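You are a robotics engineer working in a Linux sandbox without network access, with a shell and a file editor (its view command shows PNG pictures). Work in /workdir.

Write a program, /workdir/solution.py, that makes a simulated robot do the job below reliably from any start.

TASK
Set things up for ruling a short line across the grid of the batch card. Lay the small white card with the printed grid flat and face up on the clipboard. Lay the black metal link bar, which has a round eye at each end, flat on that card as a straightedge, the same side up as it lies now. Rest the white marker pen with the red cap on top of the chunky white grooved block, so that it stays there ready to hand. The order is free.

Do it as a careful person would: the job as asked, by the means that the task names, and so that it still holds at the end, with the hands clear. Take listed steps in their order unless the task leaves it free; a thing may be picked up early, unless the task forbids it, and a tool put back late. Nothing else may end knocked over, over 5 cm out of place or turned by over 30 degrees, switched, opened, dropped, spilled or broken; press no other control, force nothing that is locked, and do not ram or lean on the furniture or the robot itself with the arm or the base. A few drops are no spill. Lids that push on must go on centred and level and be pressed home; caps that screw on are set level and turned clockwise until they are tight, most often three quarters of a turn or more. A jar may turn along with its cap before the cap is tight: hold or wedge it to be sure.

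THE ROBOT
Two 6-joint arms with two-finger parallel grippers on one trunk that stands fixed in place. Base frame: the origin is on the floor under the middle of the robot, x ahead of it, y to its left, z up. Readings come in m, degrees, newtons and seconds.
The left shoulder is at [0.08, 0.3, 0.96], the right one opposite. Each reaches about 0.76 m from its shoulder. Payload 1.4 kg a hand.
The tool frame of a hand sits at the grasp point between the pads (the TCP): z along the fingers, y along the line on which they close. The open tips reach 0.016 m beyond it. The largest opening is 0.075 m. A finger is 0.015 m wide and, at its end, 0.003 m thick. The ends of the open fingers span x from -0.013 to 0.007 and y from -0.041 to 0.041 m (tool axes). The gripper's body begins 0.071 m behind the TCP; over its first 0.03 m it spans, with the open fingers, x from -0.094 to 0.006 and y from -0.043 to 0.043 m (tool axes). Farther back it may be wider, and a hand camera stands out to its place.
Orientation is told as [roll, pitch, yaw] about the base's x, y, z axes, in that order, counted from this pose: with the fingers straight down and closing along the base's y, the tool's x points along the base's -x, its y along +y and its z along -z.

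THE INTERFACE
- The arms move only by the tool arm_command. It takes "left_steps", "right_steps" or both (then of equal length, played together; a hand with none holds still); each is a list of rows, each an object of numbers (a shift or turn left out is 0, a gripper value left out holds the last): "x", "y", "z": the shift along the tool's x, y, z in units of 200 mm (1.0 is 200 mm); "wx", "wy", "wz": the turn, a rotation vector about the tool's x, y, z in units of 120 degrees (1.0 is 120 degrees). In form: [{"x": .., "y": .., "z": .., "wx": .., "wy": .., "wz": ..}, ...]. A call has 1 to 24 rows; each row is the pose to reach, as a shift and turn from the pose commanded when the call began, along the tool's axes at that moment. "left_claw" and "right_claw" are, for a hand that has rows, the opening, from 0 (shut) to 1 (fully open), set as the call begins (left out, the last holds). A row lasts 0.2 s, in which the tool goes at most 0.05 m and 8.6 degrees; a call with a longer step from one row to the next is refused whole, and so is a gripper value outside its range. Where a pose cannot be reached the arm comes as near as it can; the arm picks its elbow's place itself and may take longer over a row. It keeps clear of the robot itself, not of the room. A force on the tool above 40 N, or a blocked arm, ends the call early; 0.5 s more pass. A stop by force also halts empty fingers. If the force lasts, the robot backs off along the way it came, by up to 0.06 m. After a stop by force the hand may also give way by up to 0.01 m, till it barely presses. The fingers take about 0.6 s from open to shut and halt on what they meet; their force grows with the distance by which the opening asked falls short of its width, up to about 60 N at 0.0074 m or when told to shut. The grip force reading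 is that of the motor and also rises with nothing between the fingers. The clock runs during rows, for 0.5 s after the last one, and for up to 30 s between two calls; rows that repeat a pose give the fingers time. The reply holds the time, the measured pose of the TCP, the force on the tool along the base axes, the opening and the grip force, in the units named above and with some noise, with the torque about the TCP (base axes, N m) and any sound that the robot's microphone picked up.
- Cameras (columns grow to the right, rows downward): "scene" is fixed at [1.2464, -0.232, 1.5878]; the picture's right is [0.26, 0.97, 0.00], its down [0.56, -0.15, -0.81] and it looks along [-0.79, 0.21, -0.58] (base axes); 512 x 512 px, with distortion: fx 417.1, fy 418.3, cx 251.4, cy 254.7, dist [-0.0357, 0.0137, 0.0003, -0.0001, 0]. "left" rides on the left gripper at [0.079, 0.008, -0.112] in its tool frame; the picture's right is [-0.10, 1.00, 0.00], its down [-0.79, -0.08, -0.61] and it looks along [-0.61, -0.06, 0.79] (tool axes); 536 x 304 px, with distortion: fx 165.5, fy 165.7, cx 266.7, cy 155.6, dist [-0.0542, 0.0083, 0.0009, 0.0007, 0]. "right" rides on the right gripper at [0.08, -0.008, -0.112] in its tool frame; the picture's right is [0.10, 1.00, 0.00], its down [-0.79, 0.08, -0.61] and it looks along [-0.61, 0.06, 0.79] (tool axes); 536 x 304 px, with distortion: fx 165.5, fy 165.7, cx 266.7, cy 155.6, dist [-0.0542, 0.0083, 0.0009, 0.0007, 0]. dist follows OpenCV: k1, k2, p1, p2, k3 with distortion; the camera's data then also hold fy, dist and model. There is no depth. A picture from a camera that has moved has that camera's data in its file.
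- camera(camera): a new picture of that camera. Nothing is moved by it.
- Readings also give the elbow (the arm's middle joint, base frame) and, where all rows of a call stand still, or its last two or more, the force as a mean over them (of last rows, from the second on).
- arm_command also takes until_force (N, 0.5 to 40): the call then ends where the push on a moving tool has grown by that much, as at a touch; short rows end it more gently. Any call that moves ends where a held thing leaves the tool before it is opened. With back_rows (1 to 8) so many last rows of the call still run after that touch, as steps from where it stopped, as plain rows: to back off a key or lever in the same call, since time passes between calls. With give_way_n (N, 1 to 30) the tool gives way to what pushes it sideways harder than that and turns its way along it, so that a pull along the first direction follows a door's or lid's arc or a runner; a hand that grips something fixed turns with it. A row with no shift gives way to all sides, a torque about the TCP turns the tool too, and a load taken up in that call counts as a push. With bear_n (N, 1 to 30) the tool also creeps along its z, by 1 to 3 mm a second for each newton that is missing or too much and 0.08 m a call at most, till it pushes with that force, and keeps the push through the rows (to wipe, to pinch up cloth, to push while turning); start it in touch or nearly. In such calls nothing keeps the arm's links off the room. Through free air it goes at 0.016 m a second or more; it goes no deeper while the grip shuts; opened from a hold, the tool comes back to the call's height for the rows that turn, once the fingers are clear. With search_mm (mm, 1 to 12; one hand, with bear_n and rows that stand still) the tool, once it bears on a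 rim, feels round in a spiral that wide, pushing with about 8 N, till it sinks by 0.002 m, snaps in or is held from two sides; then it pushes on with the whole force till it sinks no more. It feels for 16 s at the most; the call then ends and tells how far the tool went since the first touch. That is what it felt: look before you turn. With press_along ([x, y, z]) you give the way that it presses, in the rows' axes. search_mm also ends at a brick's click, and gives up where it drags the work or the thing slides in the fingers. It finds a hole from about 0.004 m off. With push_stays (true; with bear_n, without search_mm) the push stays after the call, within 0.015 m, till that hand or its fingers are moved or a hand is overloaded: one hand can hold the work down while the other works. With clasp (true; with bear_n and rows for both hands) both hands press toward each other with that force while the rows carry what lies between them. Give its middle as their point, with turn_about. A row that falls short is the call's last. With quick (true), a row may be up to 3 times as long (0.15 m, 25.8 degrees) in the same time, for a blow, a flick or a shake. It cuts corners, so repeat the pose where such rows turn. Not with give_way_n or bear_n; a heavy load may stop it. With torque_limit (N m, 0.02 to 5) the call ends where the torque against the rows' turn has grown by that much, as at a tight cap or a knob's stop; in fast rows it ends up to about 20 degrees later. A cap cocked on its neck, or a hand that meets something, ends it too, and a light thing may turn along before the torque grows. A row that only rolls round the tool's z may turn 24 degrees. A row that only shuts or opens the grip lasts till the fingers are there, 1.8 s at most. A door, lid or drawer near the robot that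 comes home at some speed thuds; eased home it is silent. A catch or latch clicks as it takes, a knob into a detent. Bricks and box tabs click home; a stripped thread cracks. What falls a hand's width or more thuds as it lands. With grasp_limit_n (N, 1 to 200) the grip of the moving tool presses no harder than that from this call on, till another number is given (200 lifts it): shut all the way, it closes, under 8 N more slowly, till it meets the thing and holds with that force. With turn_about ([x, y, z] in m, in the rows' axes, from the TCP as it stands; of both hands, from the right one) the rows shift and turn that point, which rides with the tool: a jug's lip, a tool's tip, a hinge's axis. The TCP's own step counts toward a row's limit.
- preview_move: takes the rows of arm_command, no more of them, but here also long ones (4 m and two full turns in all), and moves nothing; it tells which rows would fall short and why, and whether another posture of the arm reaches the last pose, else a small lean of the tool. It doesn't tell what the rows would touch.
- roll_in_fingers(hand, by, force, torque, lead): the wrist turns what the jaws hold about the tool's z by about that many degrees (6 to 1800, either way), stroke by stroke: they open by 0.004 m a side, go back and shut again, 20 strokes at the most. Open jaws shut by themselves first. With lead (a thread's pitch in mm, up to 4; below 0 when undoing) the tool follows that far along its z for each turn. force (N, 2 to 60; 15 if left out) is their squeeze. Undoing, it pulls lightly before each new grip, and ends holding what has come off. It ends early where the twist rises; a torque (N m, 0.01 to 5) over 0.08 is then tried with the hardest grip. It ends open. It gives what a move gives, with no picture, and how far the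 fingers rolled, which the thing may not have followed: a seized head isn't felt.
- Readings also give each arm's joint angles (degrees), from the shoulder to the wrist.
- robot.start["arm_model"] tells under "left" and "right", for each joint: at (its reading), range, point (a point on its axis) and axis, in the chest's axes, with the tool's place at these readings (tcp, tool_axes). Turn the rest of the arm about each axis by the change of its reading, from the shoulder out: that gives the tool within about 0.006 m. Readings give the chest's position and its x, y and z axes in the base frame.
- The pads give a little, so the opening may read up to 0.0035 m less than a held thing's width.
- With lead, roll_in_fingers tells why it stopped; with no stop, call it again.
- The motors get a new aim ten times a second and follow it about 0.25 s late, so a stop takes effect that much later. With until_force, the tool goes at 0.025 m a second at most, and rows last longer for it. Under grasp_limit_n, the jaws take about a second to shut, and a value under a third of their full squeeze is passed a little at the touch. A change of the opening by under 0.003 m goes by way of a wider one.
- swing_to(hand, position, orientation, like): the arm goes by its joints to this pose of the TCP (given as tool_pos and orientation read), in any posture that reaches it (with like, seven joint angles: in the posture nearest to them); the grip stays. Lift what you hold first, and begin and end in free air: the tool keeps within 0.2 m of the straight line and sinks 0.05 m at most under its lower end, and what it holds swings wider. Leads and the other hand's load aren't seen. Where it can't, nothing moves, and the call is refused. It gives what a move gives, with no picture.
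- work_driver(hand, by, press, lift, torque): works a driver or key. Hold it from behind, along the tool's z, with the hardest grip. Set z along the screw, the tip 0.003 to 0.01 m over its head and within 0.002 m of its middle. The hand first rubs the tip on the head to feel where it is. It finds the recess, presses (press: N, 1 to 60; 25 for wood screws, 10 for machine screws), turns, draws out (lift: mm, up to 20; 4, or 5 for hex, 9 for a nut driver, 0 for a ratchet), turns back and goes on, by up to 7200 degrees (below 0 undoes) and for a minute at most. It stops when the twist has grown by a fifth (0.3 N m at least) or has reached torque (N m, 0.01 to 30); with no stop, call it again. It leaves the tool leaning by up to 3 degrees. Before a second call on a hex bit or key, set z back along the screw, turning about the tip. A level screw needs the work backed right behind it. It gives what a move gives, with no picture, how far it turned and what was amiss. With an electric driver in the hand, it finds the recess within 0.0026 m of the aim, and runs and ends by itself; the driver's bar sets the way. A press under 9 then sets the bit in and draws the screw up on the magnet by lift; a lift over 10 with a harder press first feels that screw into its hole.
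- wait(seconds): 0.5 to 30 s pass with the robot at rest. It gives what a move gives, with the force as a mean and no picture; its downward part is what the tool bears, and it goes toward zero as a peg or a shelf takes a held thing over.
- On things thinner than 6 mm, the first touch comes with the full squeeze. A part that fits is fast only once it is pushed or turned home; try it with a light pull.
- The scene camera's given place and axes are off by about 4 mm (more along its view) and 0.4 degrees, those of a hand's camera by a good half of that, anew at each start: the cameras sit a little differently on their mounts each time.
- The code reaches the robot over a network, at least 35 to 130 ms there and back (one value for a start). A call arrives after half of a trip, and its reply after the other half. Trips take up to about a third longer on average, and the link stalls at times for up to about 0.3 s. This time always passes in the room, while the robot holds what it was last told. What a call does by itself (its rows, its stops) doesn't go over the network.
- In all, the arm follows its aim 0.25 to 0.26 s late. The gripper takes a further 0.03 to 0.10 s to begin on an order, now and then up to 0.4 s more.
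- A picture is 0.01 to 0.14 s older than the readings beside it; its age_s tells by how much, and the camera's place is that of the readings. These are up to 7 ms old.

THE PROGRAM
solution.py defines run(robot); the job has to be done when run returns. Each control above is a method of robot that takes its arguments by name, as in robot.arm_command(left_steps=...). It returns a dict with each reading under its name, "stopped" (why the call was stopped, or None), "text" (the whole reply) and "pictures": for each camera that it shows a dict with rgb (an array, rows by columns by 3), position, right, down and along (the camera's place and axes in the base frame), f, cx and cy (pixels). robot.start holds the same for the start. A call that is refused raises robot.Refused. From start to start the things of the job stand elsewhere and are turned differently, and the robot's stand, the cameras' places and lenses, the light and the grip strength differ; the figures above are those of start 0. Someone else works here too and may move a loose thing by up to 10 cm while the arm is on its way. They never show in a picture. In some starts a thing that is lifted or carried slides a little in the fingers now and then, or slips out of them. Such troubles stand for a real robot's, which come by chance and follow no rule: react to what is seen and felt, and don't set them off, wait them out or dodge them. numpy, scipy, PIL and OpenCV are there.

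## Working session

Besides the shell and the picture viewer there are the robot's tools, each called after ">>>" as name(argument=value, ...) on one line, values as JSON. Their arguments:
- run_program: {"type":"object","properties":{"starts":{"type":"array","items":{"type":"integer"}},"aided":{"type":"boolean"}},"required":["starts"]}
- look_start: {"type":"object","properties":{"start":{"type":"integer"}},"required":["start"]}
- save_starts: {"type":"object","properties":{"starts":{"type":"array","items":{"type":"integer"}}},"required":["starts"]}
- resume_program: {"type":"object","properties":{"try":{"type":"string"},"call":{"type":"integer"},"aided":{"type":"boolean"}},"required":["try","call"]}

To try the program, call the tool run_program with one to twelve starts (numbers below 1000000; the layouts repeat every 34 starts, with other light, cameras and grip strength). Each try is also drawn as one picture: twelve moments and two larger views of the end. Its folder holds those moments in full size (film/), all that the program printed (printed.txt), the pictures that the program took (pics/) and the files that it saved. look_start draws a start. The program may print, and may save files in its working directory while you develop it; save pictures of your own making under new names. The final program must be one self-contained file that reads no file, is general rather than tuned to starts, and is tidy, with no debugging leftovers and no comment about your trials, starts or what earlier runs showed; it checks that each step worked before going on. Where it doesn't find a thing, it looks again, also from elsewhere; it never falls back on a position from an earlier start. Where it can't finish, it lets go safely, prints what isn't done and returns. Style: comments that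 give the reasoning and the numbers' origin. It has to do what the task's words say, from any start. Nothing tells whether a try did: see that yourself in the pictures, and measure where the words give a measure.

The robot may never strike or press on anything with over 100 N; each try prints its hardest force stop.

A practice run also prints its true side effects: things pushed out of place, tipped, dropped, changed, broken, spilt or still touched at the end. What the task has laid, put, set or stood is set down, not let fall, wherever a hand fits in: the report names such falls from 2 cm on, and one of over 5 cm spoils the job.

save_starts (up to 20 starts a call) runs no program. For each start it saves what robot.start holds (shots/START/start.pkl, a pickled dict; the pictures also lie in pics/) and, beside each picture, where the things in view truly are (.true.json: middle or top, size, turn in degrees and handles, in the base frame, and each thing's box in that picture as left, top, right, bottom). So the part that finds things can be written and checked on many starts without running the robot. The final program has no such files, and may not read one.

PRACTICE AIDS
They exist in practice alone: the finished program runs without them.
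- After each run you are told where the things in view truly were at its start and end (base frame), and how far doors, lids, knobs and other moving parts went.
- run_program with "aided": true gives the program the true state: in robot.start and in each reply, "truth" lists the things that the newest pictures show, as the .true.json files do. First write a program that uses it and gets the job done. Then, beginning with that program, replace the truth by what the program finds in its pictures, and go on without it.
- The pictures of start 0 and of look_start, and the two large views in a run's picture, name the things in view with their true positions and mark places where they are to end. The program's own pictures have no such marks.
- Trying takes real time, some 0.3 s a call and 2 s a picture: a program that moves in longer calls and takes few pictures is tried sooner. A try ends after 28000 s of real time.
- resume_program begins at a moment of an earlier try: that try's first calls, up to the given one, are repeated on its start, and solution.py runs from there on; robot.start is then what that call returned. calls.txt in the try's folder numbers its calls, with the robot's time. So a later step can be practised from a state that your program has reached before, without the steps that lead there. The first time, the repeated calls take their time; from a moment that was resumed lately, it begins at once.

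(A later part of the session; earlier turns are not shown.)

```bash
cd /workdir && sed -n 620,1090p final.py
```

```text
    def reading_for(self, hand, pose):
        return moved(pose, self.error(hand, pose, -self.state))

    def landmark_pose(self, name, state):
        x, y, yaw = np.moveaxis(state[..., self.SLOTS[name]], -1, 0)
        return lying(x, y, BENCH_TOP, yaw)

    def note(self, name, pose, trust=FULL_TRUST, error=0.008):
        """Record a thing; a landmark starts afresh in the filter, with this error and one degree."""
        self.things[name], self.trust[name] = pose, min(trust, FULL_TRUST)
        if name in self.SLOTS:
            slot = self.SLOTS[name]
            self.state[slot] = *place(pose)[:2], yaw_of(pose)
            self.spread[slot, :] = self.spread[:, slot] = 0
            self.spread[slot, slot] = np.diag([error**2, error**2, 1.0])

    def look(self, camera):
        """A new picture with its corrected pose."""
        if camera != "scene":                    # the hand sways for a second after a move
            self.reply = self.robot.wait(seconds=1.0)
        view, slot = View(self.robot.camera(camera=camera)["pictures"][camera]), self.SLOTS[camera]
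        if camera == "scene":
            def camera_pose(state):
                return moved(view.told, state[..., slot])

            for hand in ARM_FOOT:
                tool = self.true_pose(hand, read_pose(self.reply, hand))
                if place(tool)[2] > BENCH_TOP:
                    self.mask_hand(view, hand, inverse(view.told) @ tool, WHOLE_HAND)
        else:
            mount = self.mounts[camera]
            reading = view.told @ inverse(mount)
            self.mask_hand(view, camera, inverse(mount), PALM)
            keep, noise = np.ones(self.SIZE), np.zeros(self.SIZE)
            keep[slot][self.REST] = 0.9 * self.nearness(camera, reading)
            noise[slot][self.REST] = self.REMAINDER * np.sqrt(1 - keep[slot][self.REST]**2)
            noise[3:9] = [0.0004, 0.0004, 0.1] * 2                   # loose things may creep
            self.state *= keep
            self.spread = self.spread * np.outer(keep, keep) + np.diag(noise**2)
            self.last_look[camera] = reading

            def camera_pose(state):
                tool = moved(reading, self.error(camera, reading, state))
                return tool @ shift(*np.moveaxis(state[..., slot][..., self.MOUNT], -1, 0)) @ mount
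        if "bench" in self.things:
            self.register(view, camera_pose)
        view.pose = camera_pose(self.state)
        if "block" in self.things:
            self.check_block_side(view)
        return view

    def mask_hand(self, view, hand, tool, housing):
        for part in finger_corners(self.reply[hand + "_width"]) + [housing, self.loads[hand]]:
            view.clear = view.without(apply(tool, part), view.clear)

    def check_block_side(self, view):
        """The block looks much the same end for end, so all pictures vote on where its lane is."""
        both = self.things["block"] @ turn("z", [0, 180])
        self.lane_votes += view.score(SHAPES["block"], inverse(view.pose) @ both, view.clear, 2) @ (1, -1)
        if self.lane_votes < 0:
            self.state[self.SLOTS["block"]][2] += 180
            self.things["block"], self.lane_votes = both[1], -self.lane_votes

    def unhidden(self, view, camera_pose, parts=("block",)):
        """The clear part of a picture, less where these parts of the landmarks are."""
        clear = view.clear
        for name, low, high in (PARTS[part] for part in parts):
            if name in self.things:
                box = grid(*np.linspace(low, high, 5).T)
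                clear = view.without(apply(inverse(camera_pose) @ self.things[name], box), clear)
        return clear

    def register(self, view, camera_pose):
        """Update the filter from the landmarks' edges, if a large enough share of them fits."""
        names = [name for name in self.SLOTS if name in self.things]
        edges = np.vstack([SHAPES[name].edges for name in names])
        on_block = np.concatenate([[name == "block"] * len(SHAPES[name].edges) for name in names])

        def outline(state):
            to_camera = inverse(camera_pose(state))
            parts = [view.outline(SHAPES[name].edges, to_camera @ self.landmark_pose(name, state)) for name in names]
            return [np.concatenate(part, -2) for part in zip(*parts)]

        def slopes(state, normals):
            nudges = np.diag(np.sqrt(np.diag(self.spread)) * 0.1 + 1e-9)
            pixels = outline(np.vstack([state, state + nudges]))[0]
            return ((pixels[1:] - pixels[0]) * normals).sum(-1).T / np.diag(nudges)

        def settle(state):
            """Pull the outline onto the nearest fitting edges, with a shrinking catch range."""
            for step, catch in enumerate((8, 5, 4, 3, 2.5, 2)):
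                pixels, normals = outline(state)
                if step % 3 == 0:
                    slope, past_block = slopes(state, normals), self.unhidden(view, camera_pose(state))
                offsets = np.arange(-catch - 0.5, catch + 0.6, 0.5)
                probes = pixels + offsets[:, None, None] * normals
                seen = worth * np.where(on_block, view.sample(view.clear, pixels), view.sample(past_block, pixels))
                strength = view.edge_strength(edges, probes, normals) * view.sample(view.clear, probes)
                steepness = abs(view.inward_slope(edges, probes, normals)[0])
                strength *= steepness == maximum_filter(steepness, (3, 1))
                strength = strength[1:-1] * np.exp(-(offsets[1:-1, None] / catch)**2)
                gaps, found = offsets[1 + strength.argmax(0)], strength.max(0) * seen
                wanted = gaps + slope @ (state - self.state)
                for _ in range(2):
                    # Neighbouring points share their errors, so each counts as 1.4 pixels of noise.
                    weights = 0.5 * found / (1 + (gaps / (0.4 * catch))**2)**2
                    spread = np.linalg.solve(np.eye(self.SIZE) + self.spread @ (slope.T * weights) @ slope, self.spread)
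                    change = spread @ (slope.T * weights) @ wanted
                    gaps = wanted - slope @ change
                state = self.state + change
            surprise = change @ (slope.T * weights) @ gaps           # squared, in standard deviations
            return found.sum() - 0.2 * seen.sum() - surprise / 4, found.sum() / (seen.sum() + 5), state, spread

        # Points that are far off or seen at a flat angle crowd together; those within 6 pixels count as one.
        pixels = outline(self.state)[0]
        worth = 1 / np.maximum(1 - norm(pixels - pixels[:, None], axis=-1) / 6, 0).sum(1)
        guesses = self.random.multivariate_normal(self.state, self.spread, 2500, check_valid="ignore")
        pixels, normals = outline(guesses)
        merit = ((view.edge_strength(edges, pixels, normals, True) - 0.2) * view.sample(view.clear, pixels)) @ worth
        starts = [self.state, *guesses[np.argsort(-merit)[:9]]]
        _, fit, state, spread = max(map(settle, starts), key=lambda result: result[0])
        if fit > 0.35:                           # chance matches reach about 0.25
            self.state, self.spread = state, (spread + spread.T) / 2
            self.things.update({name: self.landmark_pose(name, state) for name in names})

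    def obstacles(self, but=()):
        """Boxes (pose, low corner, high corner) that the hands keep clear of, the bench's top first."""
        bench = self.things["bench"]
        boxes = [(bench, low, high) for low, high in FURNITURE]
        for name, top in HEIGHT.items():
            if name in self.things and name not in but:
                x, y = HALF_SIZE[name]
                boxes.append((self.things[name], (-x, -y, 0), (x, y, top)))
        return boxes + [(self.things[name], low, high) for name, low, high in SOLIDS[1:]
                        if name in self.things and name not in but]

    def local(self, name, points):
        """Points of the base frame in a thing's own."""
        return apply(inverse(self.things[name]), points)

    def surface(self, points):
        """The height of whatever is uppermost at these points."""
        height = np.full(points.shape[:-1], BENCH_TOP)
        for name, low, high in SOLIDS:
            x, y, _ = np.moveaxis(self.local(name, points), -1, 0)
            height[(x > low[0]) & (x < high[0]) & (y > low[1]) & (y < high[1])] = BENCH_TOP + high[2]
        return height

    def resting(self, name, x, y, yaw):
        """The poses in which a thing comes to rest there: on those two points under its middle
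        line, one in each half, that hold its middle highest."""
        if name in self.SLOTS:
            return lying(x, y, BENCH_TOP, yaw)
        along = np.array([0.2, 0.55, 0.9]) * HALF_SIZE[name][0]
        back, front = (self.surface(apply(lying(x, y, 0, yaw), grid(end * along, 0, 0))) for end in (-1, 1))
        slopes = ((front[:, None] - back[..., None]) / (along + along[:, None])).reshape(len(x), -1)
        heights = np.tile(front, 3) - slopes * np.tile(along, 3)
        best = range(len(x)), heights.argmax(1)
        return lying(x, y, heights[best], yaw) @ turn("y", -np.degrees(np.arctan(slopes[best])))

    def inset(self, pose):
        """How far a pose lies inside the bench's front and left edges."""
        x, y, _ = place(inverse(self.things["bench"]) @ pose)
        return min(x, -y)

    def lies_low(self, name):
        """On the bench or the clipboard, not on the block or the clip."""
        return place(self.things[name])[2] < PAPER_TOP + 0.003

    def regions(self, name, within):
        """Where to seek a thing, as (middle, half size, parts to ignore, allowance), the likeliest first.
        Where it is expected, part of it will do; where it has no business, it has to show clearly."""
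        corner, pose = place(self.things["bench"])[:2], self.things.get(name)
        if self.trust.get(name):
            hiding = [part for part in IGNORED[name] if part in ("block", "link") and self.lies_low(name)]
            yield place(pose)[:2], 0.012, hiding, self.trust[name]
        if pose is not None:
            yield place(pose)[:2], within or 0.13, IGNORED[name], 0.0
        if name in self.handled:
            yield place(self.things["block"])[:2], (0.1, 0.05), [], 0.0
            yield place(self.things["clipboard"] @ shift(y=0.15))[:2], (0.07, 0.04), ["block"], 0.0
        if pose is None or within is None:
            for index in np.argsort(abs(np.arange(len(STRETCHES)) - USUAL_STRETCH[name])):
                right, left = STRETCHES[index]
                yield (corner + (0.16, (left + right) / 2), (0.16, (left - right) / 2), IGNORED[name],
                       0.0 if index == USUAL_STRETCH[name] else -0.08)

    def spot(self, view, name, within=0.13, any_form=False, doubt=0.0):
        """Seek a thing in a picture, up to so far from where it is believed to be (None: all over
        the bench), and record it. False if it isn't seen. doubt raises the bar for a new place."""
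        corner, pose = place(self.things["bench"])[:2], self.things.get(name)
        # Only the robot's own handling can have tipped a thing over.
        forms = [form for form in SHAPES if form.startswith(name) and any_form and name in self.handled]
        best, found = -np.inf, None
        for middle, half, ignored, allowance in self.regions(name, within):
            expected = allowance > 0
            yaws = yaw_of(pose) + np.array([-7, 7]) if expected else (0, 355)
            low, high = np.c_[np.clip([middle - half, middle + half], corner - (0, 0.9), corner + (0.36, 0)), yaws]
            for form in forms if forms and not expected else [self.forms[name]]:
                tipped = form != name            # then the clip or the marker's shadow would pass for it
                clear = self.unhidden(view, view.pose, ignored + tipped * ["clip", "marker"])
                score, candidate = view.search(SHAPES[form], partial(self.resting, name), low, high, clear)
                surplus = score - GOOD_FIT[name] - DOUBT * tipped
                merit = surplus + 0.03 * expected                # in a close call the expected place wins
                shortfall = doubt * (not expected) - allowance - surplus
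                if self.inset(candidate) < 0:
                    continue
                if shortfall > 0:
                    self.near_misses.append((shortfall, candidate))
                elif merit > best:
                    best, found = merit, (surplus, candidate, form)
            if best > 0.1 and (found[2] == name or not expected):
                break
        if found is None:
            return False
        self.surplus, candidate, self.forms[name] = found
        if name == "block" and pose is not None:                 # which end is which is left to the vote
            candidate = candidate @ turn("z", 180 * round(yaw_of(inverse(pose) @ candidate) / 180))
        unmoved = pose is not None and apart(candidate, pose) < (0.008 if name in self.SLOTS else 0.02)
        trust = max(self.surplus, 0) + unmoved * self.trust.get(name, 0)
        # The filter knows a landmark better than one picture does, unless it has clearly been moved.
        if name in self.SLOTS and (unmoved or self.surplus < 0):
            self.trust[name] = min(max(trust, self.trust[name]), FULL_TRUST)
            return unmoved
        self.note(name, candidate, trust)
        return True

    def trace_link(self):
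        """A fallen link may lie any way up, and then looks like many a border or shadow. But it is
        the one dark bar, under 25 pixels wide, that the scene camera did not see at the start."""
        view, (x, y, _) = self.look("scene"), place(self.things["bench"])
        surroundings = cv2.morphologyEx(view.layers[LIGHT], cv2.MORPH_CLOSE, np.ones((25, 25)))
        news = view.darker_than(np.minimum(surroundings, self.background))
        score, pose = news.search(SHAPES["link, bush down"], partial(self.resting, "link"), (x, y - 0.6, 0),
                                  (x + 0.3, y, 355), self.unhidden(view, view.pose, ["marker"]))
        found = score > 0.5                      # the border of a nudged clipboard reaches about 0.45
        if found:
            self.note("link", pose)
        return found

    def tell_link_side(self, views):
        """Record which way up the link lies; False if it is not there. Each view rates each form close
        round its place. Tipping a link that lies well would do harm, so that form gets a slight lead."""
        middle, hiding = place(self.things["link"])[:2], ["block"] if self.lies_low("link") else []
        low, high = np.c_[[middle - 0.015, middle + 0.015], (0, 355)]
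        fits = {form: [view.search(SHAPES[form], partial(self.resting, "link"), low, high,
                                   self.unhidden(view, view.pose, hiding)) for view in views]
                for form in SHAPES if form.startswith("link")}
        form = max(fits, key=lambda form: np.mean([score for score, _ in fits[form]]) + 0.02 * (form == "link"))
        score, pose = max(fits[form], key=lambda fit: fit[0])
        self.forms["link"] = form
        self.note("link", pose)
        return score > GOOD_FIT["link"] - FULL_TRUST


# ------------------------------------------------------------------------------------------
# Moving an arm
# ------------------------------------------------------------------------------------------

FULL_OPENING = 0.075
STEADY_REACH = 0.02                  # with less reach to spare the arm begins to wobble


def finger_points(width):
    """Points along the fingers' outer edges, in tool axes."""
    return np.vstack([np.linspace(finger[1], finger[base], 6)
                      for finger in finger_corners(width) for base in (3, 5)])


# The rest of the hand as balls (x, y, z, radius) in tool axes: body, camera, wrist.
HAND_BALLS = np.vstack([grid([-0.004, -0.044, -0.084], [-0.038, 0, 0.038], [-0.08, -0.1], 0.01),
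                        grid(0.079, [-0.016, 0.016], -0.112, 0.02),
                        grid(-0.044, 0, [-0.13, -0.17, -0.21], 0.042)])


def clearance(poses, points, boxes, radii=0.0):
    """For each pose, the least distance from the points that ride with it to the boxes."""
    least = np.full(poses.shape[:-2], np.inf)
    for pose, low, high in boxes:
        local = apply(np.float32(inverse(pose) @ poses), np.float32(points))
        outside = np.maximum(np.float32(low) - local, local - np.float32(high))
        distance = norm(np.maximum(outside, 0), axis=-1) + np.minimum(outside.max(-1), 0)
        least = np.minimum(least, (distance - radii).min(-1))
    return least


def fine_way(poses):
    """The straight lines from each pose to the next, in steps of 3 mm or 2 degrees."""
    way = [poses[0]]
    for start, end in zip(poses, poses[1:]):
        count = int(apart(end, start) / 0.003) + 1
        way.extend(moved(start, np.outer(np.arange(1, count + 1) / count, difference(end, start))))
    return np.array(way)


class Arm:
    """Takes true poses, and turns them into commands for the soft, slightly miscalibrated arm."""

    def __init__(self, world, hand):
        self.world, self.hand = world, hand
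        self.command = self.reading              # rows count from the last commanded pose
        self.calibrated = False
        self.misses = []                         # where along a thing the fingers have tried it in vain
        self.least_width = 0.0                   # fingers that close further have lost their load

    @property
    def reading(self):
        return read_pose(self.world.reply, self.hand)

    @property
    def pose(self):
        return self.world.true_pose(self.hand, self.reading)

    @property
    def width(self):
        return self.world.reply[self.hand + "_width"]

    @property
    def holding(self):
        return len(self.world.loads[self.hand]) > 0

    def reach(self, poses):
        """Reach to spare at these poses in m, below 0 if they cannot be reached, be it by the arm
        as it is or as its controller takes it to be. A degree from a joint's limit counts as 2 mm."""
        angles, spare = joints(self.hand, np.stack([poses, self.world.reading_for(self.hand, poses)]))
        return np.minimum(spare, (JOINT_LIMITS - abs(angles)).min(-1) / 500).min(0)

    def raised(self, pose, by):
        """The pose lifted, and drawn in or tilted forward as far as elbow and wrist need up there."""
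        inward, tilt = grid(np.arange(0, 0.16, 0.002), np.arange(0, 31, 2)).T
        ahead, left, up = turn("z", heading_to(self.hand, place(pose)))[:3, :3].T
        poses = moved(pose, np.hstack([by * up - np.outer(inward, ahead), -np.outer(tilt, left)]))
        angles, spare = joints(self.hand, np.stack([poses, self.world.reading_for(self.hand, poses)]))
        spare = np.minimum(spare, (JOINT_LIMITS[3] - angles[..., 3]) / 250).min(0)
        return poses[np.argmax(np.minimum(spare, min(0.006 + by / 5, STEADY_REACH)) - inward / 50 - tilt / 5000)]

    def play(self, commands, opening=None, **options):
        """Send commanded poses as rows, 24 to a call. False if a call was cut short."""
        if opening is not None:
            options[self.hand + "_claw"] = float(np.clip(opening / FULL_OPENING, 0, 1))
        # A row beyond a joint's range would end the call.
        angles = joints(self.hand, np.array(commands))[0]
        commands = tool_pose(self.hand, angles.clip(1 - JOINT_LIMITS, JOINT_LIMITS - 1))
        for part in np.split(commands, range(24, len(commands), 24)):
            rows = difference(inverse(self.command) @ part, np.eye(4)) / np.repeat([0.2, 120], 3)
            options[self.hand + "_steps"] = [dict(zip(("x", "y", "z", "wx", "wy", "wz"), row)) for row in rows.tolist()]
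            reply = self.world.reply = self.world.robot.arm_command(**options)
            if self.holding and (self.width < self.least_width or "left the tool" in reply["text"]):
                self.world.loads[self.hand] = NO_LOAD
                print(f"The {self.hand} hand has lost what it held.")
            if reply["stopped"] or "out of reach" in reply["text"]:
                # The reply tells where a stop leaves the command: at the tool, or beside it on the way.
                way = fine_way([self.command, *part])
                at_tool = "the measured one" in reply["text"]
                self.command = self.reading if at_tool else way[apart(way, self.reading).argmin()]
                return False
            self.command = part[-1]
        return True

    def follow(self, commands, step, **options):
        """Through these commanded poses at up to step metres a row, starting and ending gently."""
        way = fine_way([self.command, *commands])
        changes, angles = difference(way[1:], way[:-1]), joints(self.hand, way)[0]
        # Near full stretch a few mm are many degrees at the elbow, and what the joints are off
        # from their readings changes fast. The hand strays by centimetres if that is hurried.
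        offsets = joints(self.hand, self.world.true_pose(self.hand, way))[0] - angles
        needs = [norm(changes[:, :3], axis=1) / step, norm(changes[:, 3:], axis=1) / min(8.0, 500 * step),
                 abs(np.diff(angles[:, 2])) / 8, abs(np.diff(offsets, axis=0)).max(1) / 0.8]
        rows = np.cumsum(np.max(needs, 0) + 1e-9)
        count = int(rows[-1]) + 1
        speeds = np.convolve(np.ones(count), np.ones(min(count, 5)))         # the arm sways once in five rows
        reached = np.interp(np.cumsum(speeds) / speeds.sum() * rows[-1], np.r_[0, rows], np.arange(len(way)))
        index = np.minimum(reached.astype(int), len(changes) - 1)
        return self.play(moved(way[index], changes[index] * (reached - index)[:, None]), **options)

    def move(self, *poses, step=0.03, **options):
        """Through these poses on straight lines; friction leaves the hand up to a centimetre off."""
        return self.follow(self.world.reading_for(self.hand, np.array(poses)), step, **options)

    def nudge(self, *poses, step=0.01, **options):
        """Like move, but keeps the lead that the command has over the hand, so it ends closer."""
        lead = np.clip(difference(self.command, self.reading), *np.outer([-1, 1], np.repeat([0.025, 7], 3)))
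        return self.follow(moved(self.world.reading_for(self.hand, np.array(poses)), lead), step, **options)

    def settle(self, pose, height_within=0.008):
        """Close in on a pose. Friction leaves a dead band of 8 mm in height but of only 2 mm
        across, so the height is left alone unless it matters."""
        for _ in range(4):
            miss = difference(pose, self.pose)
            miss[2] *= abs(miss[2]) > height_within
            miss[3:] *= norm(miss[3:]) > 1.5
            if norm(miss) < 0.002:
                break
            self.nudge(moved(self.pose, miss))

    def grip(self, opening, **options):
        self.world.loads[self.hand] = NO_LOAD
        return self.play([self.command] * 4, opening, **options)

    def take(self, load, widths, force):
        """Shut the fingers. They hold the load if they come to rest between these two widths."""
        if self.grip(0, grasp_limit_n=force) and widths[0] < self.width < widths[1]:
            self.world.loads[self.hand], self.least_width = load, widths[0]
        return self.holding

    def travel(self, goal, but=(), **options):
        """Up, across and down, everywhere as low as leaves 2.5 cm of room, as one carries what may
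        be dropped. The way across is straight in the joints, so all of it can be reached."""
        world, boxes = self.world, self.world.obstacles(but)
        points = np.vstack([finger_points(self.width), finger_points(options.get("opening", self.width)),
                            world.loads[self.hand]])
        heights = BENCH_TOP + np.arange(0.04, 0.18, 0.015)
        ends = np.array([[self.raised(pose, max(0, height - place(pose)[2])) for height in heights]
                         for pose in (self.pose, goal)])
        angles = joints(self.hand, world.reading_for(self.hand, ends))[0]
        ways = world.true_pose(self.hand, tool_pose(self.hand, np.linspace(*angles, 24)))     # one for each height
        room = np.minimum(clearance(ways, points, boxes), clearance(ways, HAND_BALLS[:, :3], boxes, HAND_BALLS[:, 3]))
        needed = heights[np.argmax(np.minimum(room, 0.025) - heights / 100, 1)]
        # Ramps at 45 degrees lead up to and down from each obstacle, with a step to spare.
        along = np.r_[0, np.cumsum(apart(ways[1:, 0], ways[:-1, 0]))]
        ramps = (maximum_filter(needed, 3) - abs(along - along[:, None])).max(1)
        levels = np.interp(ramps, heights, range(len(heights)))
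        below, above = (ways[range(len(ways)), rounded(levels).astype(int)] for rounded in (np.floor, np.ceil))
        return self.move(*moved(below, difference(above, below) * (levels % 1)[:, None]), goal, step=0.04, **options)

    def touch_down(self, pose, deepest=0.04):
        """Lower the hand to this pose and on, till the command is past the dead band and the hand
        sinks no more. At 0.5 N a mm that presses with about 3 N, less than the force readings
        could show. Returns how far above the pose the hand came to rest."""
        lead = difference(self.command, self.reading) * (1, 1, 0, 0, 0, 0)
        self.follow([moved(self.world.reading_for(self.hand, pose), lead)], 0.008)
        for _ in range(9):
            before = self.pose
            if difference(pose, before)[2] > deepest:
                break
            miss = np.clip(difference(pose, before), -0.003, 0.003)
            self.follow([shift(miss[0] / 2, miss[1] / 2, -0.005) @ self.command], 0.01)
            if difference(before, self.pose)[2] < 0.0015 and difference(self.reading, self.command)[2] > 0.012:
                break
        return difference(self.pose, pose)[2]

    def put_down(self):
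        """Set down whatever is still held, right where it is."""
        if self.holding:
            for _ in range(5):
                if self.touch_down(self.pose) > -0.02:
                    break
            self.grip(self.width + 0.02)

    def ease_off(self):
        """Take the push off whatever the hand rests on, without moving it."""
        self.follow([self.reading], 0.01)


# ------------------------------------------------------------------------------------------
# Looking round
# ------------------------------------------------------------------------------------------


class NotDone(Exception):
    """A part of the job cannot be finished."""


def corners(name, inset=0.0):
    x, y = np.subtract(HALF_SIZE[name], inset)
    return grid([-x, x], [-y, y], 0)


def hand_room(world, poses, width, but=()):
    """How clear the hand is of everything; the fingertips may touch the bench's top."""
```

```bash
cd /workdir && sed -n 1090,1460p final.py
```

```text
    """How clear the hand is of everything; the fingertips may touch the bench's top."""
    boxes = world.obstacles(but)
    return np.minimum(clearance(poses, finger_points(width), boxes[1:]),
                      clearance(poses, HAND_BALLS[:, :3], boxes, HAND_BALLS[:, 3]))


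def look_at(arm, point, roll=0.0, radius=0.075, lowest=1.0):
    """Take a picture from the pose that shows a circle round a point largest."""
    x, y, z, tilt = grid(np.arange(-0.24, 0.09, 0.02), np.arange(-0.16, 0.17, 0.02),
                         np.arange(lowest, 1.1, 0.03), np.arange(5, 51, 5)).T
    poses = shift(point[0] + x, point[1] + y, z) @ pointing(heading_to(arm.hand, point), tilt, roll)
    poses = poses[arm.reach(poses) > STEADY_REACH]
    poses = poses[hand_room(arm.world, poses, FULL_OPENING) > 0.025]
    if len(poses):
        cameras = poses @ arm.world.mounts[arm.hand]
        seen = apply(inverse(cameras), point + np.array(arc(0, radius, 0)))
        across, down = (np.degrees(np.arctan2(seen[..., i], seen[..., 2])) for i in (0, 1))
        # The picture begins 42 degrees above its middle, and the fingers at the middle.
        outside = np.maximum(np.maximum(abs(across) - 48, abs(down + 19) - 20), 0).max(-1)
        rays = place(cameras) - point
        arm.travel(poses[np.argmax(np.log(rays[:, 2] / norm(rays, axis=1)**2) - outside / 10)], opening=FULL_OPENING)
    return arm.world.look(arm.hand)


def find(arm, name, doubt=0.0):
    """Record a thing from a fresh, close picture, and return that. It is sought where it was
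    last, then with the scene camera, then all along the arm's half of the bench."""
    world = arm.world
    spot = partial(world.spot, name=name, any_form=True, doubt=doubt)

    def look(pose, roll=0.0):
        if name in world.SLOTS:                  # a wider view, from a height that clears the block wherever it is
            return look_at(arm, place(pose) + (0, 0, 0.04), roll, 0.13, 1.03)
        return look_at(arm, place(pose), roll)

    def close_views():
        if name in world.things:
            yield look(world.things[name])
        if spot(world.look("scene"), within=None):
            yield look(world.things[name])
        if name in world.things:
            yield from (look(world.things[name], roll) for roll in (90, -90))
        for view in other_views():
            if spot(view, within=None):
                yield from (look(world.things[name], roll) for roll in (0, 90, -90))
        # Glare can spoil every fit a little. What has not been handled cannot have left the bench.
        shortfall, pose = min(world.near_misses, key=lambda miss: miss[0], default=(1, None))
        if shortfall < 0.06 and name not in world.handled:
            world.note(name, pose, trust=0.1)
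            yield from (look(pose, roll) for roll in (0, 90, -90))

    def other_views():
        arm.travel(parked(arm))
        yield world.look("scene")
        for x, y in grid([0.1, 0.2], {"left": [-0.07, -0.22, -0.4], "right": [-0.73, -0.55, -0.4]}[arm.hand]):
            yield look(world.things["bench"] @ shift(x, y))

    world.near_misses.clear()
    for view in close_views():
        if spot(view):
            return view
    raise NotDone(f"the {name} cannot be found")


def confirm(world, view, name):
    """Check that a thing is still there, in this picture or else with the scene camera. The hand
    often hides it, so it counts as moved away only if it shows very clearly elsewhere."""
    return world.spot(view, name, 0.03) or world.spot(world.look("scene"), name, doubt=DOUBT)


def bench_fit(view):
    """The robot stands square to the bench, with the corner somewhere ahead of its left arm."""
    return view.search(SHAPES["bench"], lambda x, y, yaw: lying(x, y, BENCH_TOP, yaw),
                       (0.35, 0.2, 0), (0.7, 0.62, 0), view.clear)


def survey(left, right):
    """Find the bench and what lies on it. The scene camera stands anywhere in the room, so an
    arm may be in its way: it looks again once the arms are parked, and then the hands look."""
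    world = left.world
    views = [world.look("scene")]
    for arm in (left, right):                    # the hands begin below the bench's top
        arm.move(shift(z=0.1) @ arm.pose, parked(arm))
    views.append(world.look("scene"))
    score, bench = max(map(bench_fit, views), key=lambda fit: fit[0])
    if score >= GOOD_FIT["bench"]:
        world.note("bench", bench)
    else:
        score, bench = max((bench_fit(world.look(hand)) for hand in ARM_FOOT), key=lambda fit: fit[0])
        if score < GOOD_FIT["bench"]:
            raise NotDone("the bench cannot be found")
        world.note("bench", bench, error=0.04)   # the hands are still some degrees off
    for name in ("block", "clipboard"):
        if not any(world.spot(view, name) for view in views):
            find(left, name)
    withdraw(left)
    view = world.look("scene")
    for name in ("card", "link", "marker"):
        world.spot(view, name)
    world.background = np.where(world.unhidden(view, view.pose, ["link's foot"]), view.layers[LIGHT], np.inf)


def calibrate(arm):
    """Pictures with the wrist rolled both ways tell the joints' offsets apart."""
    point = place(arm.world.things["bench"] @ shift(0.07, {"left": -0.2, "right": -0.62}[arm.hand]))
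    for roll in (0, 80, -80):
        look_at(arm, point, roll)
    arm.calibrated = True


def bring_over(arm, name, landing, support=None):
    """Carry the held thing to 3 cm above landing(), and follow its support if that has been moved."""
    world = arm.world
    for _ in range(3):
        aim = landing()
        stop = arm.raised(aim, 0.03)
        if support == "card":                    # up to 4 cm to one side, or the load would hide the heading
            aside = np.linspace(0, 0.04, 5)
            stops = np.array([arm.raised(shift(*-by * world.things["card"][:3, 1]) @ aim, 0.03) for by in aside])
            stop = stops[np.argmax(np.minimum(hand_room(world, stops, arm.width, [name]), 0.015) + aside / 20)]
        arrived = arm.travel(stop, [name])
        if not arm.holding:
            break
        view = world.look(arm.hand)
        if support:
            confirm(world, view, support)
        if arrived and apart(landing(), aim) < 0.025:
            break
    return arm.holding


def note_fall(arm, name, grip):
    """A thing that has slipped out is first sought right under the hand."""
    pose = arm.pose @ inverse(grip)
    arm.world.note(name, arm.world.resting(name, *grid(*place(pose)[:2], yaw_of(pose)).T)[0], trust=0)


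def parked(arm):
    """In front of its shoulder, short of the bench, where the other arm never comes."""
    return shift(0.3, ARM_FOOT[arm.hand][1] * 1.1, 1.01) @ pointing(0, 15)


def withdraw(arm):
    """Clear the bench, with nothing in the hand."""
    arm.put_down()
    if apart(arm.pose, parked(arm)) > 0.04:
        arm.travel(parked(arm))


# ------------------------------------------------------------------------------------------
# The card. It is wider than the fingers open and too thin to pinch off the bench, so it is
# slid out over the front edge with a fingertip and taken by the part that overhangs.
# ------------------------------------------------------------------------------------------

CARD_FACE = grid(np.linspace(-1, 1, 64), np.linspace(-1, 1, 39), 0) * (*HALF_SIZE["card"], 0)    # 2 mm apart
CARD_THICKNESS = 0.0015
TIP = (0.003, 0.0, 0.016)            # the middle of the shut fingertips, in tool axes
PINCH_OPENING = 0.055                # keeps the lower finger above the rim's lower edge
STAND_OFF = 0.04                     # from the pinch, to clear the overhang on the way down
# The (swerve from the arm's heading, tilt, roll) in which a fingertip can draw a thing along.
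# From 45 degrees of tilt on it rides on its smooth back edge instead of its pad, unless the
# hand is rolled sideways. Pressing adds up to 6 degrees.
PRESSES = np.vstack([grid(range(-40, 41, 20), range(15, 36, 5), 0),
                     grid(range(-40, 41, 20), range(20, 56, 5), [-85, 85])])


def with_tip_at(point, orientation):
    return shift(*np.moveaxis(point, -1, 0)) @ orientation @ shift(*np.negative(TIP))


def depth_on_card(world, tips, way=(0, 0)):
    """How far inside the card's rim these fingertips are once they have drawn it by this shift:
    they creep ahead on it by about a third of the way."""
    return (HALF_SIZE["card"] - abs(world.local("card", tips + np.append(way, 0) / 3)[:, :2])).min(1)


def plan_press(arm, way, support_edge):
    """The pose in which the shut fingers best press on the card to draw it by this shift."""
    world, card = arm.world, arm.world.things["card"]
    x, y, index = grid(np.linspace(-0.05, 0.05, 11), np.linspace(-0.025, 0.025, 7), range(len(PRESSES))).T
    swerve, tilt, roll = PRESSES[index.astype(int)].T
    spots = place(card @ shift(x, y, CARD_THICKNESS))
    poses = with_tip_at(spots, pointing(heading_to(arm.hand, place(card)) + swerve, tilt, roll))
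    stroke = np.stack([poses, shift(*way) @ poses])
    merit = (np.minimum(spots[:, 0] + min(1.4 * way[0], 0) - support_edge, 0.045)
             + np.minimum(depth_on_card(world, spots), depth_on_card(world, spots, way)).clip(max=0.025) / 2
             + 5 * np.minimum(arm.reach(stroke).min(0), STEADY_REACH)
             + 3 * np.minimum(hand_room(world, stroke, 0).min(0), 0.012)
             - (tilt + abs(swerve) + abs(roll)) / 1e4)
    return poses[merit.argmax()]


def slide_card(arm, way_to_go, support_edge):
    """Press on the card and draw it along, watching it. way_to_go(world) gives the shift still
    needed. The finger stays 2 cm behind x = support_edge, or the card would tip over that edge."""
    world = arm.world
    card, way = world.things["card"], way_to_go(world)
    press = plan_press(arm, way, support_edge)
    arm.travel(arm.raised(press, 0.03), opening=0.002)
    seen = world.spot(world.look(arm.hand), "card")
    drift = difference(world.things["card"], card)
    if not seen or norm(drift[:2]) > 0.015:
        return
    arm.touch_down(shift(*drift[:2]) @ press)
    for _ in range(7):
        way, tip = way_to_go(world), apply(arm.pose, [TIP])
        way *= min(1, 0.045 / (norm(way) + 1e-9))
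        if norm(way) < 0.003 or tip[0, 0] + way[0] < support_edge + 0.02 or depth_on_card(world, tip, way) < 0.002:
            break
        arm.follow([shift(*way) @ arm.command], 0.008)
        if not world.spot(world.look(arm.hand), "card", 0.06):
            break
    arm.ease_off()
    arm.move(arm.raised(arm.pose, 0.04), step=0.015)


def way_to_overhang(world):
    """The shift that leaves the card sticking out between the red tag and the fixture: by 22 mm
    when it lies along the edge, which keeps its middle 16 mm inside, and by up to 28 mm otherwise."""
    card = inverse(world.things["bench"]) @ world.things["card"]
    x, y, _ = place(card)
    extent = x - apply(card, corners("card"))[:, 0].min()
    return np.array([max(extent - 0.028, 0.016) - x, np.clip(y, -0.76, -0.7) - y])


def card_goal(world, yaw):
    """Where the card should lie when turned so: on the clipboard's near side, for a lead crosses
    its far side, and as far left as the clip allows, for the left arm has to reach it."""
    board = world.things["clipboard"]
    board = lying(*place(board)[:2], PAPER_TOP, wrap(yaw_of(board), 180))
    extent = apply(turn("z", yaw - yaw_of(board)), corners("card")).max(-2)
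    x = np.maximum(extent[..., 0] - 0.106, -0.055)
    return board @ lying(x, 0.095 - extent[..., 1], 0, yaw - yaw_of(board))


def letting_go(tip, heading, roll):
    """The hand stood up steeply and 3 cm open, with the lower fingertip just above this point."""
    orientation = pointing(heading, 42, roll)
    return with_tip_at(tip + (0, 0, 0.004), orientation) @ shift(y=0.015 * np.sign(orientation[..., 2, 1]))


def plan_pinch(arm):
    """The pinch and the turn in the air that best line the card up with the left arm, which can
    lay the link only roughly pointing away from its shoulder. Returns pose, heading, roll, turn."""
    world = arm.world
    card = world.things["card"]
    face = apply(card, CARD_FACE)
    middle = np.average(face, 0, np.maximum(-world.local("bench", face)[:, 0], 0))       # of the overhang
    front = middle[0] - world.local("bench", [middle])[0, 0]
    rim = face[abs(face[:, 1] - middle[1]) < 0.002, 0].min()
    spot = np.array([min(front - 0.003, rim + 0.024), middle[1], BENCH_TOP])
    heading, tilt, roll, turned = grid(range(-35, 36, 5), range(62, 83, 4), [-90, 90], range(-60, 141, 5)).T
    pinches = with_tip_at(spot + (0, 0, 0.005), pointing(heading, tilt, roll))
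    goals = card_goal(world, yaw_of(card) + turned)
    tips = place(goals @ inverse(card) @ shift(*spot))
    skew = wrap(yaw_of(goals) - heading_to("left", place(card_goal(world, -30.0))), 180)
    cost = (skew / 12)**2 + (heading / 18)**2 + ((82 - tilt) / 15)**2
    for poses, width in ((pinches, PINCH_OPENING), (shift(-STAND_OFF) @ pinches, PINCH_OPENING),
                         (with_tip_at(tips + (0, 0, 0.04), pointing(heading + turned, 64, roll)), 0),
                         (shift(z=0.01) @ letting_go(tips, heading + turned, roll), 0)):
        cost += lack(arm.reach(poses), 0.01, 0.003) + lack(hand_room(world, poses, width), 0.015, 0.004)
    best = cost.argmin()
    return pinches[best], heading[best], roll[best], turned[best]


def pinch_card(arm, pinch, level):
    """Take the overhang, one finger above and one below. Returns the tool's pose in the card's
    frame, in which it has the level orientation, or None if the fingers have missed."""
    world = arm.world
    before = shift(-STAND_OFF) @ pinch
    arm.grip(0, grasp_limit_n=200)
    empty = arm.width                            # the card adds little more than a millimetre to this
    arm.travel(shift(z=0.06) @ before, opening=PINCH_OPENING)
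    world.look(arm.hand)
    arm.move(before)
    world.look(arm.hand)
    arm.settle(before, 0.004)
    if not arm.nudge(pinch) or difference(arm.command, arm.reading)[0] > 0.005:
        arm.move(shift(-0.008) @ arm.pose)       # the lower finger has met the bench's rim
    grip = inverse(world.things["card"]) @ with_tip_at(np.append(apply(arm.pose, [TIP])[0, :2], BENCH_TOP), level)
    if not arm.take(apply(inverse(grip), corners("card")), (empty + 0.0005, empty + 0.008), 200):
        arm.grip(PINCH_OPENING)
        arm.move(before, shift(z=0.06) @ before, step=0.015)
        return None
    # In over the bench at once, so that the card cannot fall to the floor.
    arm.move(shift(0.01, 0, 0.04) @ pinch, shift(0.05, 0, 0.065) @ pinch, step=0.015)
    return grip


def carry_card(arm):
    """Take the card from the bench's edge to the clipboard."""
    world = arm.world
    pinch, heading, roll, turned = plan_pinch(arm)
    grip = pinch_card(arm, pinch, pointing(heading, 90, roll))
    if not arm.holding:
        return
    heading, yaw = heading + turned, yaw_of(world.things["card"]) + turned
    length, ahead = world.loads[arm.hand][:, 2].max() - TIP[2], turn("z", heading)[:3, 0]

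    def landing():
        """The far edge lands first, with the card as flat as the hand's body allows."""
        slopes = np.arange(18.0, 36, 2)
        rise = np.outer(1 - np.cos(np.radians(slopes)), ahead) + np.outer(np.sin(np.radians(slopes)), (0, 0, 1))
        tips = apply(card_goal(world, yaw) @ grip, [TIP]) + length * rise
        poses = with_tip_at(tips, pointing(heading, 90 - slopes, roll))
        return poses[np.argmax(np.minimum(hand_room(world, poses, 0), 0.018) + np.minimum(arm.reach(poses), 0.005))]

    if bring_over(arm, "card", landing, "clipboard"):
        arm.nudge(landing())
        arm.settle(landing(), 0.003)
    if not arm.holding or norm(place(arm.pose - landing())) > 0.025:     # slipped out, or the way is blocked
        arm.put_down()
        return note_fall(arm, "card", grip)
    # The near edge rides down on the lower finger, which is then stood up steeply and drawn
    # away: on a shallow slope the pad's friction would take the card along.
    world.note("card", card_goal(world, yaw))
    steep = letting_go(apply(world.things["card"] @ grip, [TIP])[0], heading, roll)
    arm.grip(0.012)
    arm.nudge(steep, step=0.006, opening=0.03)
    arm.nudge(shift(*-0.04 * ahead[:2], 0.008) @ steep)
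    arm.move(arm.raised(arm.pose, 0.05))


def way_to_goal(world):
    return place(card_goal(world, yaw_of(world.things["card"])) - world.things["card"])[:2]


def card_on_clipboard(world):
    """Whether the card lies on it by 15 mm at least, and whether wholly and clear of the clip, and so flat."""
    face = world.local("clipboard", apply(world.things["card"], CARD_FACE))
    past_rim = (abs(face[:, :2]) - HALF_SIZE["clipboard"]).max(1)
    return past_rim.min() < -0.015, past_rim.max() < 0 and clearance(np.eye(4), face, [(np.eye(4), *CLIP)]) > 0


def lay_card(arm):
    """Each round looks where the card is and does the next thing, which also mends any mishap."""
    world, corrections = arm.world, 0
    for _ in range(20):
        confirm(world, find(arm, "card"), "clipboard")
        partly, wholly = card_on_clipboard(world)
        # Near its goal it is handiest for the left arm, but that is not worth more than two tries.
        if wholly and (corrections > 1 or (abs(way_to_goal(world)) < (0.02, 0.025)).all()):
            return
        if partly:
            slide_card(arm, way_to_goal, place(world.things["clipboard"])[0] - HALF_SIZE["clipboard"][0])
            corrections += 1
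        elif way_to_overhang(world)[0] < -0.005 or abs(way_to_overhang(world)[1]) > 0.02:
            slide_card(arm, way_to_overhang, place(world.things["bench"])[0])
        else:
            carry_card(arm)
    raise NotDone("it cannot be got to lie flat there")

# ------------------------------------------------------------------------------------------
# Link and marker. They lie near the end of the left arm's reach, where the hand has to be
# tilted forward and can turn but little, so the grip is chosen to suit both ends of the way.
# ------------------------------------------------------------------------------------------

# Where a thing can be held: (place along it, width there, greatest skew of the fingers, cost).
# Near its centre of mass is best. The link's round eyes can be gripped askew, to draw it nearer.
EYE_HOLDS = [(-0.0485, 0.022, 30, 12), (0.043, 0.032, 45, 12)]
SHANK_HOLDS = [(-0.004, 0.0187, 0, 1.5), (-0.018, 0.0173, 0, 4)]
EDGE_HOLDS = [(x, 0.014, 0, cost) for x, _, _, cost in SHANK_HOLDS + EYE_HOLDS[:1]]
HOLDS = {"link": [(0.006, 0.02, 0, 0)] + SHANK_HOLDS + EYE_HOLDS, "link, bush down": SHANK_HOLDS + EYE_HOLDS,
         "link, bush left": EDGE_HOLDS, "link, bush right": EDGE_HOLDS,
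         "marker": [(x / 1000, 0.018, 0, (x / 22)**2) for x in (-52, -40, -25, -12, 0, 8, 33, 43, 54)]}
# A link that lies wrong is let go rolled by so many degrees, past its balance (about 32 degrees
# on edge, 40 upside down), so that it tips a quarter turn toward the right side up.
TIPPING = {"link, bush left": [50], "link, bush right": [-50], "link, bush down": [-56, 56]}
CENTRE_OF_MASS = 0.008                           # toward the big eye or the cap
BUSH = (0.031, -0.012, 0), (0.055, 0.012, 0.026)         # it sits loose in the link, so it is not pressed on
MIDDLE_HEIGHT = {"link": 0.007, "marker": 0.009}
```

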